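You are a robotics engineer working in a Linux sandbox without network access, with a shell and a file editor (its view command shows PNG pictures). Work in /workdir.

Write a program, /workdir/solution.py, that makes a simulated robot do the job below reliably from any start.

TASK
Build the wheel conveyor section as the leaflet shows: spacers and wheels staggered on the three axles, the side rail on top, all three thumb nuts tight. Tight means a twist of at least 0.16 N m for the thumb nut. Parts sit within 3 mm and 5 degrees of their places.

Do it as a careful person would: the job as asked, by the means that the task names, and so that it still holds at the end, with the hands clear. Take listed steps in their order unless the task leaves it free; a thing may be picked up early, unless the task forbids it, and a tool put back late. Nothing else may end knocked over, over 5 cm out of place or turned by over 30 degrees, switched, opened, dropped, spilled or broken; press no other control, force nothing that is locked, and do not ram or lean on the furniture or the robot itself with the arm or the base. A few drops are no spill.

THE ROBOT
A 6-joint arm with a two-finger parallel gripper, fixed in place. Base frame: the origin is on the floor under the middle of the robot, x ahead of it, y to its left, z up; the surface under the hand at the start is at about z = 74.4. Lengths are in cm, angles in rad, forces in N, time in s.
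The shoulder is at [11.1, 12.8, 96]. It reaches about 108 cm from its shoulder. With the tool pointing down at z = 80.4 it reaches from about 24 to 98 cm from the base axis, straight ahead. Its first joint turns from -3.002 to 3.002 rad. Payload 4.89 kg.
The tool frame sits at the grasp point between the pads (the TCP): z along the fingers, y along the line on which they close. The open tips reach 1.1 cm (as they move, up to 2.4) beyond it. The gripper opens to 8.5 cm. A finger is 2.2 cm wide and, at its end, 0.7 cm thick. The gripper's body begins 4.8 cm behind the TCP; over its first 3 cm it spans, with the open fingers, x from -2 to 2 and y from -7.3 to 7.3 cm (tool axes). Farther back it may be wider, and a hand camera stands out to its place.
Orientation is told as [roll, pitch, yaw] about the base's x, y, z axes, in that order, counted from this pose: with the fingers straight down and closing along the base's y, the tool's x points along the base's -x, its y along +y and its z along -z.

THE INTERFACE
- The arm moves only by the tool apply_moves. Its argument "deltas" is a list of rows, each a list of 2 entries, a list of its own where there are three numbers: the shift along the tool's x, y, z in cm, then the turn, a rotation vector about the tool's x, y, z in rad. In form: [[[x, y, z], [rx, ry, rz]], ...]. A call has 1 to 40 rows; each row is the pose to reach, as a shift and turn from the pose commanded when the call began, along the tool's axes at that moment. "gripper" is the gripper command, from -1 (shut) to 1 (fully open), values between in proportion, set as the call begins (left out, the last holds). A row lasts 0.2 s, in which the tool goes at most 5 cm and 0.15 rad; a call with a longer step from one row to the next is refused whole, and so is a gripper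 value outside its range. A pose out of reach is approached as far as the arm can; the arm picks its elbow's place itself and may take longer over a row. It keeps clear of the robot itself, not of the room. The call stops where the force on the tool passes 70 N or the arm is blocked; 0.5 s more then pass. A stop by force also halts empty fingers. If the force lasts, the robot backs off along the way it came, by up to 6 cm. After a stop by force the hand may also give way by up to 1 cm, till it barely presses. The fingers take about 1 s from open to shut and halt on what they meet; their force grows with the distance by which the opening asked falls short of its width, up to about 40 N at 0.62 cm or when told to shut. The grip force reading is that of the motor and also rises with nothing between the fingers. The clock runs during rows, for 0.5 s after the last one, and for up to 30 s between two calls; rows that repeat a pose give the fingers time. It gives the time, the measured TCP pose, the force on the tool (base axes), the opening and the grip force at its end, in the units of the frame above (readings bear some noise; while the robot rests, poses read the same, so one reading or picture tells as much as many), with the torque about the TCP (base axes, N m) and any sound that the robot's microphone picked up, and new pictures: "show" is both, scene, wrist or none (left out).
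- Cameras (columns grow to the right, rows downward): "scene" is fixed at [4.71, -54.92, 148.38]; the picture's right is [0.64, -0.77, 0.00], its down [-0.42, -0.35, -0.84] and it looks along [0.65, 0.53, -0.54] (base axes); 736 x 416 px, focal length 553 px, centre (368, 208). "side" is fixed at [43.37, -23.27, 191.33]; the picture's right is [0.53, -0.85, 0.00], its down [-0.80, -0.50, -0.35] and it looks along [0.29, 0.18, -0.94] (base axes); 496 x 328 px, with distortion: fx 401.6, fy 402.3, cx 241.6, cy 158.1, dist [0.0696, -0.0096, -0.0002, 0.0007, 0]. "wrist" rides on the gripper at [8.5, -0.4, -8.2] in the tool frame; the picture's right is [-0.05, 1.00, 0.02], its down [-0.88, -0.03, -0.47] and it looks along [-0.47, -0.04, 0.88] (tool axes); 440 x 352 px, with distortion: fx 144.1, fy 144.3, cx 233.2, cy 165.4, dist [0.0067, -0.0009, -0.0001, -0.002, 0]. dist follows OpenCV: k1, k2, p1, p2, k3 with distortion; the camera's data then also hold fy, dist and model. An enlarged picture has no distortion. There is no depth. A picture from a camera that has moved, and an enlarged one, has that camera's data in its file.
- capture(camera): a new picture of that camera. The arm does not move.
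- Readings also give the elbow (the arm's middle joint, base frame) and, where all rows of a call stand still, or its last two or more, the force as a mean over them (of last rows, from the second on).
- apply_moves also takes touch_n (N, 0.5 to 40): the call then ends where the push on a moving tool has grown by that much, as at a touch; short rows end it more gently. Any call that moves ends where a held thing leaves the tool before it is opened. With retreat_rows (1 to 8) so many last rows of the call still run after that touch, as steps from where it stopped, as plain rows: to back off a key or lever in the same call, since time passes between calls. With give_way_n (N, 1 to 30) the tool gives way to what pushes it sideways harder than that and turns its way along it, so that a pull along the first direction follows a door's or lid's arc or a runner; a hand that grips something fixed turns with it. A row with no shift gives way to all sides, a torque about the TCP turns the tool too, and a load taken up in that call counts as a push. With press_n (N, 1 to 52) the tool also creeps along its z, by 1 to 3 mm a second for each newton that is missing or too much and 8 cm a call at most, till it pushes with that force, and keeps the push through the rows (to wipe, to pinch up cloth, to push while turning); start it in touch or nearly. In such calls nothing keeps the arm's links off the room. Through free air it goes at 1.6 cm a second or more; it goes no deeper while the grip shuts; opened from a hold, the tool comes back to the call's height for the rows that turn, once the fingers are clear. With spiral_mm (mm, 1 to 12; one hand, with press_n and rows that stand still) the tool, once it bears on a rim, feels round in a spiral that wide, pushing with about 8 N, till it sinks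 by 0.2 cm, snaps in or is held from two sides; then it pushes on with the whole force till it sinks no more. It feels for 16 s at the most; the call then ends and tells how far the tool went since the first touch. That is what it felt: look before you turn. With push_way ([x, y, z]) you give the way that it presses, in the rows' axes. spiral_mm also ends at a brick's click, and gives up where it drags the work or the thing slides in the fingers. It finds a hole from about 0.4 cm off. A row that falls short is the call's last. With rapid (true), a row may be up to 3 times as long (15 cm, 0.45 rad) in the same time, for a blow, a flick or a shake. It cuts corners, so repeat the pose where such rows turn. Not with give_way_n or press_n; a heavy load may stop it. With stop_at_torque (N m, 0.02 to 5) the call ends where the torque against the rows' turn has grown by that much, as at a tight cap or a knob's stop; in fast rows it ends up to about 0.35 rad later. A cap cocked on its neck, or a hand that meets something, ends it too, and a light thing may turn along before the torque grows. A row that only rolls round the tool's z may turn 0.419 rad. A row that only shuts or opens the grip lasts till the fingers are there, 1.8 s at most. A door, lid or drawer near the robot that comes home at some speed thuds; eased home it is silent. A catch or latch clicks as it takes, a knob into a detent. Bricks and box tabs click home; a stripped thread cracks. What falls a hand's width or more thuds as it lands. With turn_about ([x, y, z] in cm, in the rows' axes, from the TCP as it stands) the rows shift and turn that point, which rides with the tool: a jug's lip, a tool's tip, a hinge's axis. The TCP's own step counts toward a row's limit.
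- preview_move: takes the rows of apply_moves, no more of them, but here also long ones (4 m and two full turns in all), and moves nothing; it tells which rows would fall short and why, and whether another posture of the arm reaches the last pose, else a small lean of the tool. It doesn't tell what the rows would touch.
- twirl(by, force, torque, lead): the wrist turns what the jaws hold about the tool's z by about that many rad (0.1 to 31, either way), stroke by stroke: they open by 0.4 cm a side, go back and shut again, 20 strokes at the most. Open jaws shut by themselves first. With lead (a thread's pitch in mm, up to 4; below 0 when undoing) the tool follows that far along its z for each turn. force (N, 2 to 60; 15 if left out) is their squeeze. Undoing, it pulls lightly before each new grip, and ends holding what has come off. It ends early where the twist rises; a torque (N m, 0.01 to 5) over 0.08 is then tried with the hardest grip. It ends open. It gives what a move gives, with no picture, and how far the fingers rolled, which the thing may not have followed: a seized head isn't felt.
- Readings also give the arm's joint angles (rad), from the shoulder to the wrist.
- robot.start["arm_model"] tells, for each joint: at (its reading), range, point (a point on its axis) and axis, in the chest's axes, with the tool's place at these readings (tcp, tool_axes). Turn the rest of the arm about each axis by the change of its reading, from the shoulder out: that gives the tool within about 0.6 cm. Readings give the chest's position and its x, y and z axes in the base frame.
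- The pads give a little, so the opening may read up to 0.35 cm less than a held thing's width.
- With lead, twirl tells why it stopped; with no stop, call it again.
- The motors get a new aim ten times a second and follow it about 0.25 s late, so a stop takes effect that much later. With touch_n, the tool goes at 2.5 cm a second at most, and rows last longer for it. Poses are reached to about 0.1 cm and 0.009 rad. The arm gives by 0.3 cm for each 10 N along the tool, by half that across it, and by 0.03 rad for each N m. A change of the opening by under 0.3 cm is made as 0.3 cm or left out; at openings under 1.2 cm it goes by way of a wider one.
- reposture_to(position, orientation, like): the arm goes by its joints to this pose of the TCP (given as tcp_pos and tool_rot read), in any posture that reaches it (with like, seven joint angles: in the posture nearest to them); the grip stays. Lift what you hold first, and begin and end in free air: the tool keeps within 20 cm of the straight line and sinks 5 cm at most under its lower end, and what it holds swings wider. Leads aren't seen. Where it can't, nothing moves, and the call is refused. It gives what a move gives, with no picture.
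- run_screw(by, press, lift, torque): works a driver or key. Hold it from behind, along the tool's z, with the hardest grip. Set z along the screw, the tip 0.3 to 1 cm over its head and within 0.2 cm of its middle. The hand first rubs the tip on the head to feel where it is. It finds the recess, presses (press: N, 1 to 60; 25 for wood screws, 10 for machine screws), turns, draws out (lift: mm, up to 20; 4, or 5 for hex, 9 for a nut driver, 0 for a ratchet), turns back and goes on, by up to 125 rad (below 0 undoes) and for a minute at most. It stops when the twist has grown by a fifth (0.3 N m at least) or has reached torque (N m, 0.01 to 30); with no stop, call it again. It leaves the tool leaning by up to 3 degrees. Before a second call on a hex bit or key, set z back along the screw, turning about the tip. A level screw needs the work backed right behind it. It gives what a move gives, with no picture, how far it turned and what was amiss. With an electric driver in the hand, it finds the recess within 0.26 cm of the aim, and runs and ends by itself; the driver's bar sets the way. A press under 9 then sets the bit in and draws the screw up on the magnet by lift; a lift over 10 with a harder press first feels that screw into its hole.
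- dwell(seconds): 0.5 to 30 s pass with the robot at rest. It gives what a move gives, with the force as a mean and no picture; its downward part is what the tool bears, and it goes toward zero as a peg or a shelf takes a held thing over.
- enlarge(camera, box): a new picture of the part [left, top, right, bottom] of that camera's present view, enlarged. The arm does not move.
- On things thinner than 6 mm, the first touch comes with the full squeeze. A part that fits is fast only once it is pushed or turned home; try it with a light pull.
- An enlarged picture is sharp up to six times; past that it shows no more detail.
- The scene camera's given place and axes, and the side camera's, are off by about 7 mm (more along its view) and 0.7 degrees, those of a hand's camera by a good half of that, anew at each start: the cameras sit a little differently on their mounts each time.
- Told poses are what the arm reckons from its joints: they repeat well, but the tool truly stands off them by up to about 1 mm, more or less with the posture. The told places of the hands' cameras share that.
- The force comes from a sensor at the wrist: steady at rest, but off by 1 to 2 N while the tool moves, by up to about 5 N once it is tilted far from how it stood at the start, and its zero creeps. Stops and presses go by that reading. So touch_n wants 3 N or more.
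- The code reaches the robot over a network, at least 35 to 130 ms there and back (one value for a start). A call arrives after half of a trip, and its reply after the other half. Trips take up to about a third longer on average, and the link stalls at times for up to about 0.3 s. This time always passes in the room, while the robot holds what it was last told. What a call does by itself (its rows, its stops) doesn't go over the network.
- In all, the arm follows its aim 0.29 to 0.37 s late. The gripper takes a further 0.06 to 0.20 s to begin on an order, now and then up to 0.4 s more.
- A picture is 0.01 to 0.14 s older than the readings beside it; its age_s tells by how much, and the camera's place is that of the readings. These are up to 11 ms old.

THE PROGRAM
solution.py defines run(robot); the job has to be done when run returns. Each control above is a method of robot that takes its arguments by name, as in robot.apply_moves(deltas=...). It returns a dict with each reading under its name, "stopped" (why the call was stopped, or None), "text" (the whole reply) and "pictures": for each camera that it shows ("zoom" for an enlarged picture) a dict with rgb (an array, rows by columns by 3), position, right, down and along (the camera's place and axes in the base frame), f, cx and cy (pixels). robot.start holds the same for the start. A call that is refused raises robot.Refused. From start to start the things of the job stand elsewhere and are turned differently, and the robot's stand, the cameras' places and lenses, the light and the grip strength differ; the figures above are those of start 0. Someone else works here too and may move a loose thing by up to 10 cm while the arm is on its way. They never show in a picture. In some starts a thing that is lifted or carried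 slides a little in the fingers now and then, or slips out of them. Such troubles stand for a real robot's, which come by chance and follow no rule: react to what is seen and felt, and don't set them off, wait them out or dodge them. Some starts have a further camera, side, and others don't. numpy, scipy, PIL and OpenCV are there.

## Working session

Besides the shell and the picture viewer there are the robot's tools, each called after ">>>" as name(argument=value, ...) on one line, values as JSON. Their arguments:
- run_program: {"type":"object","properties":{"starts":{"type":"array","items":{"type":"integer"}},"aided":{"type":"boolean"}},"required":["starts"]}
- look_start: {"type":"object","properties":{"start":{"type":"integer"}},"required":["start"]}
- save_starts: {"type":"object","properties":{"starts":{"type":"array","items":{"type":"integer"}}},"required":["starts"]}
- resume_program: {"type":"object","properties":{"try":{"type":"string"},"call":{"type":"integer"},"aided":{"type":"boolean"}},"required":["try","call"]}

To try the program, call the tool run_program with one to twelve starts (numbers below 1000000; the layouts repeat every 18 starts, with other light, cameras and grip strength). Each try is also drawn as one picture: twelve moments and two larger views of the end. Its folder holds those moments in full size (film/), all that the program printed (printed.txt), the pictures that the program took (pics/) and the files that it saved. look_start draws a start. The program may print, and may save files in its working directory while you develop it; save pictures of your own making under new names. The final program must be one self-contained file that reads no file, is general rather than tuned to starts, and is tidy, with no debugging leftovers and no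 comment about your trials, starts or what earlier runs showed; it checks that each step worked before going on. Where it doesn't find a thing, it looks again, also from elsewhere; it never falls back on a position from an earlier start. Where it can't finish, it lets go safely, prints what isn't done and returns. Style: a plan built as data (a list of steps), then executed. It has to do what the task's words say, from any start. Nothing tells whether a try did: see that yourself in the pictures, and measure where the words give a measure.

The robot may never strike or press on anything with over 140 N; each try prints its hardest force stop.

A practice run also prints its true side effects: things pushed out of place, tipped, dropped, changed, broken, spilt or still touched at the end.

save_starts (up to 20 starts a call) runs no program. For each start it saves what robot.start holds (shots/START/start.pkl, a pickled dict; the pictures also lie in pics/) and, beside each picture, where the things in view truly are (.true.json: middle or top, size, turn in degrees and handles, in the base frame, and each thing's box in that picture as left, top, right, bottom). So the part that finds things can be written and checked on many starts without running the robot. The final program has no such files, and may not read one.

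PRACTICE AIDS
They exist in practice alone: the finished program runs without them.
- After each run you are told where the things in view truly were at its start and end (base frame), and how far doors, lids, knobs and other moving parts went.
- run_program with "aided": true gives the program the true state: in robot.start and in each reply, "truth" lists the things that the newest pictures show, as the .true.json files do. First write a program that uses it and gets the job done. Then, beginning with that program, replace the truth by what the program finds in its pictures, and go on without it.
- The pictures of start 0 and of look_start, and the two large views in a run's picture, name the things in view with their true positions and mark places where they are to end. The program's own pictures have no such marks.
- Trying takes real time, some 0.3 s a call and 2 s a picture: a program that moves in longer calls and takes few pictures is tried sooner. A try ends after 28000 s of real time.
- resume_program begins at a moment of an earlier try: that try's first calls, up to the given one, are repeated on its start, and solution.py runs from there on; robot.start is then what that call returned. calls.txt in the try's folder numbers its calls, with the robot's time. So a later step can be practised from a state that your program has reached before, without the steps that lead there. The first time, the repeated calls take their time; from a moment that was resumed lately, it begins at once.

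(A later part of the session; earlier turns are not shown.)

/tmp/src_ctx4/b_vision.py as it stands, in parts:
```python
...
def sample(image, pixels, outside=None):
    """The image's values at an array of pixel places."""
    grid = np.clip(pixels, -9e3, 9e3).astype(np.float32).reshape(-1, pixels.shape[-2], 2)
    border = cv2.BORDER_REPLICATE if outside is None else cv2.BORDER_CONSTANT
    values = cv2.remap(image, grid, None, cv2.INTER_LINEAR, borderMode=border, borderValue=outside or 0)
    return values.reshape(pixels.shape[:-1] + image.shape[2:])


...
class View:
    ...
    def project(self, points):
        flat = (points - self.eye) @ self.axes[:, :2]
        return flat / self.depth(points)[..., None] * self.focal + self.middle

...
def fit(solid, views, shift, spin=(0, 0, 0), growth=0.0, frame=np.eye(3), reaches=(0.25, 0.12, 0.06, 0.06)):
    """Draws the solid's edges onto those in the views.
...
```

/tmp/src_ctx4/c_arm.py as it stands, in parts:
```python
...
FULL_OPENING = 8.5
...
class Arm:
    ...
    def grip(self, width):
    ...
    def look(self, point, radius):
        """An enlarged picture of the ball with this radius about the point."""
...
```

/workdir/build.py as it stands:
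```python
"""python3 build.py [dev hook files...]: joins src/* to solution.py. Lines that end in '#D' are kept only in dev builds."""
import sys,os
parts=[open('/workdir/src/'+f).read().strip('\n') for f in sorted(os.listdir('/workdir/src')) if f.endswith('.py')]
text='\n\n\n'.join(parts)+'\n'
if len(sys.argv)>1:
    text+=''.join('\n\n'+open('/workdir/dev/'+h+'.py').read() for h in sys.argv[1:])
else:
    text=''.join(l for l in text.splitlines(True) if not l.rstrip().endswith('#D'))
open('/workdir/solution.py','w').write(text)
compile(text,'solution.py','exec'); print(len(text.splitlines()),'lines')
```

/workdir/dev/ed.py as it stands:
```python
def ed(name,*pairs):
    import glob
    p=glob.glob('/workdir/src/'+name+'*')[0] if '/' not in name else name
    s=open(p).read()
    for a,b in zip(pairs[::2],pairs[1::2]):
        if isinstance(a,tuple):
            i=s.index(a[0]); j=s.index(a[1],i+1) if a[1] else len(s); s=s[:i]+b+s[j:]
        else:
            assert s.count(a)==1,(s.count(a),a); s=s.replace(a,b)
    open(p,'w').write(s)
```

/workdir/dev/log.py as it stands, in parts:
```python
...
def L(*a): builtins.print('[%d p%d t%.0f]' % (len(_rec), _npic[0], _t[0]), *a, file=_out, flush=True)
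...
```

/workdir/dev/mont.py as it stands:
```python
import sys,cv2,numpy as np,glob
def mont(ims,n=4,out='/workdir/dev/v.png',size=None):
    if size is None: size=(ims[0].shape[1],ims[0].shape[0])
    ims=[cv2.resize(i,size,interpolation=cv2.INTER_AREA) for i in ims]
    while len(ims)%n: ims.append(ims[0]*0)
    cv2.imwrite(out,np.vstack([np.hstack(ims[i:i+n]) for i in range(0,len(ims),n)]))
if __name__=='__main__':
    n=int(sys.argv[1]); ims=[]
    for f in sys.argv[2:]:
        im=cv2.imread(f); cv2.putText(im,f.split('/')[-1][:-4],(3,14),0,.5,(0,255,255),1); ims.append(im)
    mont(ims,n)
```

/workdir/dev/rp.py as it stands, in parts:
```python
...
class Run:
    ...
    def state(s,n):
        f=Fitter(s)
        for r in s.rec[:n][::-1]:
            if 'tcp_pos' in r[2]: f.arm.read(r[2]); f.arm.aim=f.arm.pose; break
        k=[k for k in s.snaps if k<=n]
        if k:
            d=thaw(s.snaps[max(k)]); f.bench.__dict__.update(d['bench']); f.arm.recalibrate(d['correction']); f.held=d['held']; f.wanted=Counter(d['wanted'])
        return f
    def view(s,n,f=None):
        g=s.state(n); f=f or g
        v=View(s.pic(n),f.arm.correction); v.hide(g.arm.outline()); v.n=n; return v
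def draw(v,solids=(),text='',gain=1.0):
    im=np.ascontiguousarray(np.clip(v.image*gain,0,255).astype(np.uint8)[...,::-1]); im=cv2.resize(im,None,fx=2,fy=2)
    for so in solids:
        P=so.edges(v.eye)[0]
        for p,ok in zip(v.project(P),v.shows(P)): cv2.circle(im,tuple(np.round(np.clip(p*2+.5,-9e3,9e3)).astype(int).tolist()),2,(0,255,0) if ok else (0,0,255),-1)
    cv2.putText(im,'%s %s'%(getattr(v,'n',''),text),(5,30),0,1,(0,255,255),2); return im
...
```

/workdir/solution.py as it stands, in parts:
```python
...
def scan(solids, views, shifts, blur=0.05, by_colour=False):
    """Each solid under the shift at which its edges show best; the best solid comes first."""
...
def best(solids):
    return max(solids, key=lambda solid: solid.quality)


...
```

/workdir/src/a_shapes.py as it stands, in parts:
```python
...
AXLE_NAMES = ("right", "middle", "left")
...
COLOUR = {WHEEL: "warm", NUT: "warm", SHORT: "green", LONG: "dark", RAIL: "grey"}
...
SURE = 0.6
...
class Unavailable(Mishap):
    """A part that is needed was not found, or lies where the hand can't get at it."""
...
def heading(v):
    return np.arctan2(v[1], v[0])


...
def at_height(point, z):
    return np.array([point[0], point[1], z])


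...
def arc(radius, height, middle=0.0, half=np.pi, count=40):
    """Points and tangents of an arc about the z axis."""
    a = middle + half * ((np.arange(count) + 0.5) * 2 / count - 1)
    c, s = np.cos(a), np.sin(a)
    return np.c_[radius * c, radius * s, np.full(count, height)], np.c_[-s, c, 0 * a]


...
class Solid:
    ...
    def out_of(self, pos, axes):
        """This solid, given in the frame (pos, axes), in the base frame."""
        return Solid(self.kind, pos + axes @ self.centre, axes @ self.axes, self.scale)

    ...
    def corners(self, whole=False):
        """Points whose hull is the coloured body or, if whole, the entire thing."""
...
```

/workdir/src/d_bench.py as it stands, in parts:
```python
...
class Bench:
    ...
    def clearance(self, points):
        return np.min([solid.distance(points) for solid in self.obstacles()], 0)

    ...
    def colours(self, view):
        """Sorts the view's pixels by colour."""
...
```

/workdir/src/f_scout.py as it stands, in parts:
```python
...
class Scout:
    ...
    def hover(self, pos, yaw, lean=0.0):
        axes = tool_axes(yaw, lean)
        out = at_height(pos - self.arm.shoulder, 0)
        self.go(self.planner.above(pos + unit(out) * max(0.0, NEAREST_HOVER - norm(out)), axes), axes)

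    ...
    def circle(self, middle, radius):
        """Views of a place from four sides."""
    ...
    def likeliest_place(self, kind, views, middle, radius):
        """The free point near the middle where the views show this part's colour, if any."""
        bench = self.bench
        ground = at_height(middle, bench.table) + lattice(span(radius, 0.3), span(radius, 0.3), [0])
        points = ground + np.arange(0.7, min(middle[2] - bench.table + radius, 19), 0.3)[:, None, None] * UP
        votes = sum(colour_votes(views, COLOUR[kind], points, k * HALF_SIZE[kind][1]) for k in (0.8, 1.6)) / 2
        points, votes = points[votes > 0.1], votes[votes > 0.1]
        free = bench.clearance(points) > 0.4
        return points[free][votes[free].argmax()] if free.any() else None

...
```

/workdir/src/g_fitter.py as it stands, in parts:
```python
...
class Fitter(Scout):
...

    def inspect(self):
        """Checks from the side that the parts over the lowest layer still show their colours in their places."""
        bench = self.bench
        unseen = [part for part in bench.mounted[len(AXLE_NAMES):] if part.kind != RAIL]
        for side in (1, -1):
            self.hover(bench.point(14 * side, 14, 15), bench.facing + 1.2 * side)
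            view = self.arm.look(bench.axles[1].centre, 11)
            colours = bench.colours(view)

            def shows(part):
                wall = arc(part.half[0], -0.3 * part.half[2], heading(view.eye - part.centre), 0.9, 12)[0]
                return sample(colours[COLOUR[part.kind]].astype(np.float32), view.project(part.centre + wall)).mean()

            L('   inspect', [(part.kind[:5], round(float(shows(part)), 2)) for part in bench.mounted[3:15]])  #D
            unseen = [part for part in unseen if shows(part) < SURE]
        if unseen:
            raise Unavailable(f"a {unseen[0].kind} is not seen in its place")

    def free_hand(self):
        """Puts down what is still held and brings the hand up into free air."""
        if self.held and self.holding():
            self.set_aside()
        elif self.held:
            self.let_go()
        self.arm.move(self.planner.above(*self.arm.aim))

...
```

View /workdir/dev/v.png

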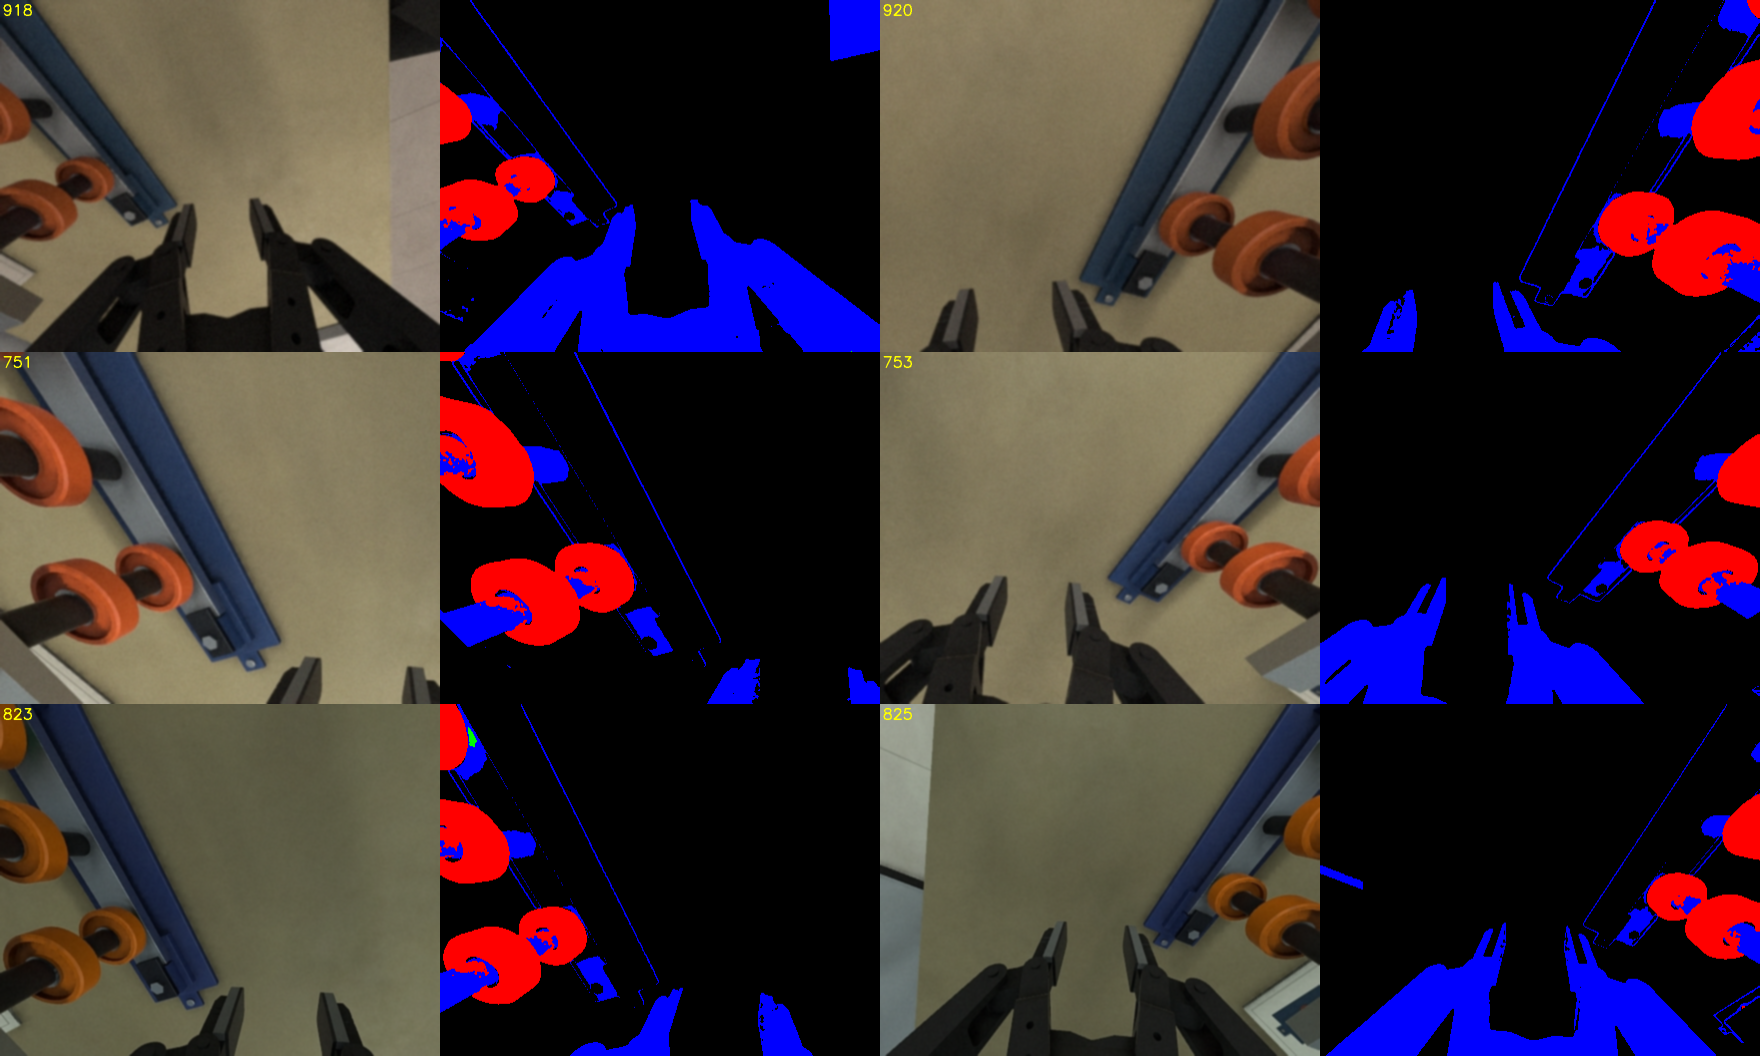

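```bash
cd /workdir && show(){ echo "== $1"; awk -F'[[ ]' -v a=$2 -v b=$3 '$2>=a && $2<=b' runs/021_start$1/log.txt | grep -v "   stop" | cut -c1-190; }; show 64 396 515; show 64 732 806; show 63 762 790; show 39 366 378; cd dev && cat > t13.py <<'EOF'
from rp import *
ims=[]
R=Run('021_start63')
for n in (705,709,775,778,):
    n=max(c for c in R.calls if c<=n); f=R.state(n+3); v=R.view(n)
    ims.append(draw(v,f.bench.loose))
    for p in v.project(f.bench.leaflet[0].corners()): cv2.circle(ims[-1],tuple(np.clip(p*2,-9e3,9e3).astype(int).tolist()),8,(255,0,0),-1)
mont(ims,4,size=(480,384))
EOF
python3 t13.py; grep find_leaflet ../runs/02*/log.txt | cut -c1-150
```

```text
== 64
[396 p148 t625]    study [55.52 54.83 93.11] []
[404 p154 t629]   look_around ({}, 8, [<wheel [46.58 48.32 76.39] ax[0.52 0.85 0.  ] s0.959 q0.62>])
[404 p154 t629]   choose (<wheel [46.58 48.32 76.39] ax[0.52 0.85 0.  ] s0.959 q0.62>, 'yaw 0.99 tilt 0.64', 6.2)
[407 p155 t638]   refit <wheel [46.61 48.35 76.39] ax[0.48 0.88 0.  ] s0.959 q0.57>
[409 p156 t642]   refit <wheel [46.58 48.26 76.39] ax[0.48 0.88 0.  ] s0.959 q0.94>
[411 p156 t645]    closed 4.59 4.6034408088314684 [0. 0. 1.]
[412 p156 t647]   take (<wheel [-0.43  0.    1.67] ax[-0.8 -0.  -0.6] s0.957 q0.00>, 4.59)
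[414 p157 t652]    grip q 0.40 0.54 [0.04 0.07 1.11] [-0.32  0.02  0.4 ]
[414 p157 t652]   check_grip (<wheel [-0.4   0.07  2.78] ax[-0.81 -0.   -0.58] s0.957 q0.00>, 4.59, 'yaw 0.00 tilt 0.94')
[486 p157 t772] PRINT put a wheel on the left axle (layer 4): the wheel didn't go onto the axle
[495 p158 t790]   glance ({}, [])
[495 p158 t790]   choose (<wheel [44.47 55.46 74.88] ax[0. 0. 1.] s0.959 q0.93>, 'yaw -0.00 tilt 0.00', 6.2)
[498 p159 t795]   refit <wheel [44.42 55.4  74.88] ax[0. 0. 1.] s0.959 q0.94>
[500 p160 t799]   refit <wheel [44.32 55.42 74.88] ax[0. 0. 1.] s0.959 q0.97>
[502 p160 t802]    closed 4.59 4.6034408088314684 [0. 0. 1.]
[503 p160 t804]   take (<wheel [-0.24  0.    1.86] ax[-0.  0. -1.] s0.972 q0.00>, 4.59)
[505 p161 t808]    grip q 0.98 0.99 [ 0.   -0.01 -0.06] [-0.03 -0.01 -0.03]
[505 p161 t808]   check_grip (<wheel [-0.24 -0.01  1.8 ] ax[-0.  0. -1.] s0.972 q0.00>, 4.59, 'yaw -0.01 tilt 0.01')
[512 p161 t820]    play [ 0.17 -0.01 -0.05] 0.07511060101671216 [ 0.3 -0.7  0. ]
[515 p161 t825]    play [0.02 0.16 0.03] -0.001400116956921949 [ 0.6 -0.5  0.1]
== 64
[738 p203 t1486]    search_near thumb nut None
[741 p204 t1493]   look_around ({}, 1, [<thumb nut [28.45 17.77 75.02] ax[ 0.  0. -1.] s0.959 q0.97>])
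[741 p204 t1493]   choose (<thumb nut [28.45 17.77 75.02] ax[ 0.  0. -1.] s0.959 q0.97>, 'yaw -0.00 tilt 0.80', 4.2)
[744 p205 t1499]   refit <thumb nut [28.37 17.74 75.02] ax[ 0.  0. -1.] s0.959 q1.00>
[746 p206 t1504]   refit <thumb nut [28.35 17.71 75.02] ax[ 0.  0. -1.] s0.959 q1.00>
[748 p206 t1506]    closed 2.51 2.646978465078094 [0. 0. 1.]
[749 p206 t1508]   take (<thumb nut [-0.51  0.    1.85] ax[-0.72 -0.    0.7 ] s0.955 q0.00>, 2.51)
[749 p206 t1508] PRINT set a thumb nut on the left axle: the thumb nut has to be put down and taken another way
[758 p207 t1529]   glance ({}, [<thumb nut [39.56 31.1  75.42] ax[1.   0.08 0.  ] s0.959 q0.84>])
[758 p207 t1529]   choose (<thumb nut [39.56 31.1  75.42] ax[1.   0.08 0.  ] s0.959 q0.84>, 'yaw 0.04 tilt 0.00', 4.2)
[761 p208 t1534]   refit <thumb nut [39.53 31.07 75.42] ax[1.   0.07 0.  ] s0.959 q0.90>
[763 p209 t1538]   refit <thumb nut [39.45 31.05 75.42] ax[1.   0.06 0.  ] s0.959 q0.86>
[765 p209 t1541]    closed 2.48 2.646978465078094 [0. 0. 1.]
[766 p209 t1543]   take (<thumb nut [-0.04  0.    1.88] ax[-1.  0.  0.] s0.968 q0.00>, 2.48)
[766 p209 t1543] PRINT set a thumb nut on the left axle: the thumb nut has to be put down and taken another way
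[775 p210 t1561]   glance ({}, [<thumb nut [39.42 30.97 75.42] ax[1.   0.02 0.  ] s0.959 q0.87>])
[775 p210 t1561]   choose (<thumb nut [39.42 30.97 75.42] ax[1.   0.02 0.  ] s0.959 q0.87>, 'yaw 1.56 tilt 0.00', 3.4)
[778 p211 t1568]   refit <thumb nut [39.43 30.87 75.42] ax[1.   0.03 0.  ] s0.959 q0.95>
[780 p212 t1572]   refit <thumb nut [39.46 30.84 75.42] ax[1.   0.03 0.  ] s0.959 q0.98>
[782 p212 t1575]    closed 1.84 1.8221953201624561 [0. 0. 1.]
[783 p212 t1577]   take (<thumb nut [0.04 0.   1.73] ax[-0. -1.  0.] s0.955 q0.00>, 1.84)
[783 p212 t1577] PRINT set a thumb nut on the left axle: the thumb nut has to be put down and taken another way
[792 p213 t1596]   glance ({}, [<thumb nut [39.48 31.41 75.42] ax[ 0.03 -1.    0.  ] s0.959 q1.00>])
[792 p213 t1596]   choose (<thumb nut [39.48 31.41 75.42] ax[ 0.03 -1.    0.  ] s0.959 q1.00>, 'yaw -1.57 tilt 0.64', 4.2)
[795 p214 t1604]   refit <thumb nut [39.46 31.43 75.42] ax[ 0.03 -1.    0.  ] s0.959 q0.90>
[797 p215 t1608]   refit <thumb nut [39.42 31.42 75.42] ax[ 0.03 -1.    0.  ] s0.959 q0.93>
[799 p215 t1610]    closed 2.48 2.646978465078094 [0. 0. 1.]
[800 p215 t1612]   take (<thumb nut [-0.62  0.    1.79] ax[-0.8   0.   -0.59] s0.952 q0.00>, 2.48)
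[802 p216 t1618]    grip q 0.97 0.97 [ 0.   -0.01 -0.04] [-0.01 -0.01 -0.03]
[802 p216 t1618]   check_grip (<thumb nut [-0.61 -0.01  1.75] ax[-0.8  0.  -0.6] s0.952 q0.00>, 2.48, 'yaw -0.01 tilt 0.94')
== 63
[768 p239 t1538]   look_around ({'thumb nut': 1}, 0, [])
[776 p245 t1546]   look_around ({}, 1, [<thumb nut [69.42 58.4  74.31] ax[0.59 0.58 0.56] s1.003 q0.90>])
[776 p245 t1546]   choose (<thumb nut [69.42 58.4  74.31] ax[0.59 0.58 0.56] s1.003 q0.90>, 'yaw 0.05 tilt 0.16', 4.4)
[779 p246 t1557]   refit <thumb nut [69.87 58.89 74.31] ax[0.6  0.57 0.56] s1.003 q0.01>
[788 p250 t1577]    study [69.42 58.4  74.31] []
[788 p250 t1577] PRINT set a thumb nut on the left axle: the thumb nut doesn't lie as it seemed to
== 39
[368 p133 t598]    study [ 60.51 -41.29  74.48] <long spacer [ 60.04 -41.26  74.51] ax[-0.84 -0.54 -0.  ] s0.944 q0.90>
[368 p133 t598]   choose (<long spacer [ 60.04 -41.26  74.51] ax[-0.84 -0.54 -0.  ] s0.944 q0.90>, 'yaw 0.68 tilt 0.64', 3.3)
[371 p134 t607]   refit <long spacer [ 59.99 -41.26  74.51] ax[-0.84 -0.54 -0.  ] s0.944 q0.81>
[373 p135 t611]   refit <long spacer [ 59.99 -40.75  74.51] ax[-0.86 -0.51 -0.  ] s0.944 q0.04>
[374 p135 t613]    closed 0.0 1.6986886391541896 [0. 0. 1.]
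[376 p135 t616] PRINT put a long spacer on the middle axle (layer 3): the fingers didn't close on the long spacer
../runs/020_start49/log.txt:[14 p4 t31]   find_leaflet (2, [(array([  7.88, -25.66,   0.  ]), 39.268970202065994)])
../runs/020_start50/log.txt:[14 p4 t32]   find_leaflet (2, [(array([ -1.25, -29.87,   0.  ]), 43.110982278614564)])
../runs/020_start51/log.txt:[14 p4 t30]   find_leaflet (2, [(array([  0.  , -28.04,   0.  ]), 40.500374621192236)])
../runs/020_start52/log.txt:[14 p4 t30]   find_leaflet (2, [(array([-12.12, -22.06,   0.  ]), 45.812289468365755)])
../runs/020_start54/log.txt:[14 p4 t31]   find_leaflet (2, [(array([ -1.5 , -24.63,   0.  ]), 44.622498440208076)])
../runs/020_start58/log.txt:[14 p4 t30]   find_leaflet (2, [(array([  9.37, -24.  ,   0.  ]), 44.83305149358833)])
../runs/020_start60/log.txt:[14 p4 t31]   find_leaflet (2, [(array([  3.5 , -25.66,   0.  ]), 46.00299711313901)])
../runs/021_start39/log.txt:[14 p4 t32]   find_leaflet (2, [(array([ 13.12, -20.82,   0.  ]), 46.9976642092132)])
../runs/021_start42/log.txt:[14 p4 t32]   find_leaflet (2, [(array([  3.37, -25.66,   0.  ]), 46.25338315640185)])
../runs/021_start47/log.txt:[14 p4 t32]   find_leaflet (2, [(array([ -7.25, -22.54,   0.  ]), 39.75548181344445)])
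../runs/021_start48/log.txt:[14 p4 t29]   find_leaflet (2, [(array([  8.37, -29.66,   0.  ]), 43.262244026438765)])
../runs/021_start50/log.txt:[14 p4 t32]   find_leaflet (2, [(array([ -1.12, -29.82,   0.  ]), 42.8574205916327)])
../runs/021_start52/log.txt:[14 p4 t30]   find_leaflet (2, [(array([-12.25, -22.15,   0.  ]), 45.56142921251492)])
../runs/021_start54/log.txt:[14 p4 t31]   find_leaflet (2, [(array([ -1.5 , -24.61,   0.  ]), 44.62376278755842)])
../runs/021_start61/log.txt:[14 p4 t30]   find_leaflet (2, [(array([  0.5 , -23.45,   0.  ]), 41.84510082692689)])
../runs/021_start62/log.txt:[14 p4 t31]   find_leaflet (2, [(array([  4.13, -28.71,   0.  ]), 42.84024290710685)])
../runs/021_start63/log.txt:[14 p4 t31]   find_leaflet (2, [(array([  6.5 , -27.42,   0.  ]), 45.89075179268623)])
../runs/021_start64/log.txt:[14 p4 t30]   find_leaflet (2, [(array([ -4.12, -24.53,  -0.  ]), 43.753614741177294)])
../runs/021_start65/log.txt:[14 p4 t31]   find_leaflet (2, [(array([ -5.5 , -23.95,   0.  ]), 43.76637459026461)])
```

View /workdir/dev/v.png

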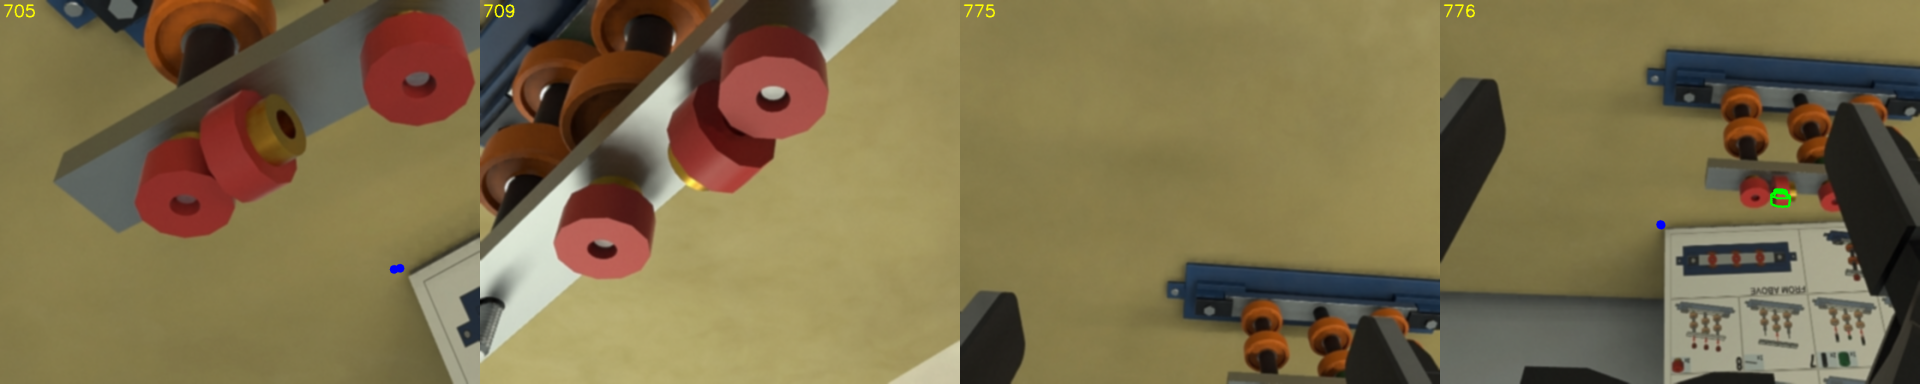

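```bash
cd /workdir/dev && python3 - <<'EOF'
from ed import ed
ed('f_', '''        """The free point near the middle where the views show this part's colour, if any."""''',
'''        """The point near the middle where a part could rest and the views show its colour, if any."""''',
'''        free = bench.clearance(points) > 0.4
''', '''        gaps = bench.clearance(points)
        free = (gaps > 0.4) & (np.minimum(gaps, points[:, 2] - bench.table) < 2.8)
''')
ed('g_', ('    def inspect(self):', '    def free_hand'), '''    def shows_colour(self, part):
        """Whether the near side of a mounted spacer shows its colour."""
        view = self.arm.look(part.centre, 8)
        wall = part.centre + arc(part.half[0], -0.3, heading(view.eye - part.centre), 0.9, 12)[0]
        colour = self.bench.colours(view)[COLOUR[part.kind]].astype(np.float32)
        L('   inspect', part.kind, sample(colour, view.project(wall)).mean(), view.shows(wall).mean())  #D
        return (sample(colour, view.project(wall)) * view.shows(wall)).mean() > SURE

    def inspect(self):
        """Checks from the front that no stack has lost its uppermost part."""
        bench = self.bench
        self.arm.grip(FULL_OPENING)
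        for part in bench.mounted[-1 - len(AXLE_NAMES):-1]:
            self.hover(at_height(part.centre + 6 * bench.axes[:, 1], bench.table + 24), bench.facing, -0.3)
            if not self.shows_colour(part):
                raise Unavailable(f"a {part.kind} is not seen under the rail")

''')
EOF
cd ..; grep -h "grip q" runs/*/log.txt | awk '{a=$6; b=$7; q=(b>a+0.15)?b:a; printf "%.1f\n", q}' | sort | uniq -c; grep "grip q" runs/*/log.txt | awk '{a=$6; b=$7; q=(b>a+0.15)?b:a; if (q<0.65) print}' | cut -c1-160; python3 build.py log
```

```text
      1 0.4
      2 0.5
      5 0.6
      3 0.7
      6 0.8
    173 0.9
    284 1.0
runs/016_start26/log.txt:[559 p179 t1268]    grip q 0.58 0.42 [-0.03 -0.   -0.03] [-0.29 -0.01  0.72]
runs/019_start42/log.txt:[505 p171 t828]    grip q 0.56 0.56 [-0.06  0.03 -0.04] [-0.06 -0.01  0.09]
runs/020_start49/log.txt:[441 p150 t710]    grip q 0.60 0.63 [-0.01 -0.02  0.03] [ 1.63  0.03 -0.21]
runs/020_start60/log.txt:[481 p150 t752]    grip q 0.60 0.56 [ 0.02 -0.08  0.02] [ 0.86 -0.03  0.26]
runs/021_start39/log.txt:[596 p186 t1034]    grip q 0.54 0.45 [ 0.01  0.02 -0.15] [0.26 0.11 1.04]
runs/021_start64/log.txt:[305 p127 t454]    grip q 0.56 0.48 [-0.04 -0.02 -0.03] [ 0.62  0.   -0.25]
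runs/021_start64/log.txt:[414 p157 t652]    grip q 0.40 0.54 [0.04 0.07 1.11] [-0.32  0.02  0.4 ]
runs/021_start64/log.txt:[550 p168 t885]    grip q 0.54 0.48 [-0.01 -0.02 -0.  ] [0.42 0.03 0.04]
1876 lines
```

```bash
cd /workdir/dev && cat > t13.py <<'EOF'
from rp import *
ims=[]
for name,n in (('021_start64',414),('021_start64',305),('021_start64',550),('021_start39',596),('020_start60',481),('016_start26',559)):
    R=Run(name); f=R.state(n); v=R.view(n); p=f.held.out_of(*f.arm.pose)
    q=fit(p,[v],(.1,.1,.1),(.05,.05,0),reaches=(.1,.05,.05))
    ims.append(draw(v,[p],'%.2f'%q.quality,1.4))
mont(ims,3,size=(560,448))
EOF
python3 t13.py
```

```text
(no output)
```

View /workdir/dev/v.png

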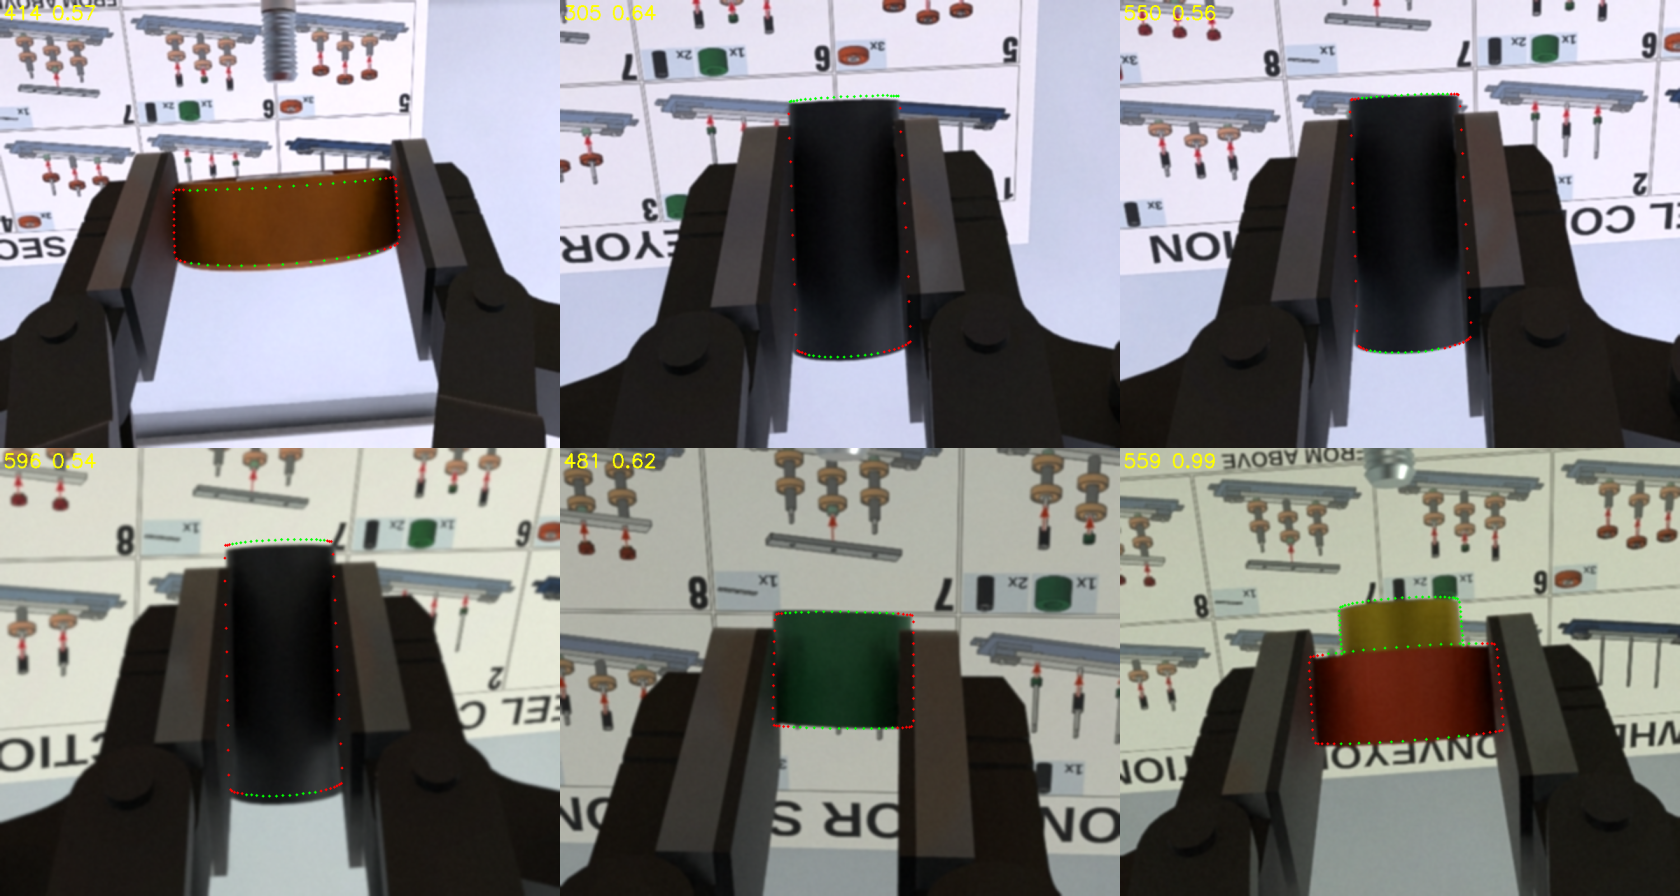

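```bash
cd /workdir/dev && python3 - <<'EOF'
from ed import ed
ed('g_', '''        sunk = fit(scan([part], [view], slides)[0], [view], (0, 0.1, 0.2), spin, frame=plumb, reaches=reaches)
''', '''        sunk = best(fit(guess, [view], (0, 0.1, 0.2), spin, frame=plumb, reaches=reaches)
                    for guess in [part] + scan([part], [view], slides))
''')
EOF
cd ..; python3 build.py log; grep -c injected solution.py; rm -rf runs/020_* runs/019_start{36,41,42,44,48} runs/021_start{47,48,52,54,62}
```

```text
1877 lines
0
```

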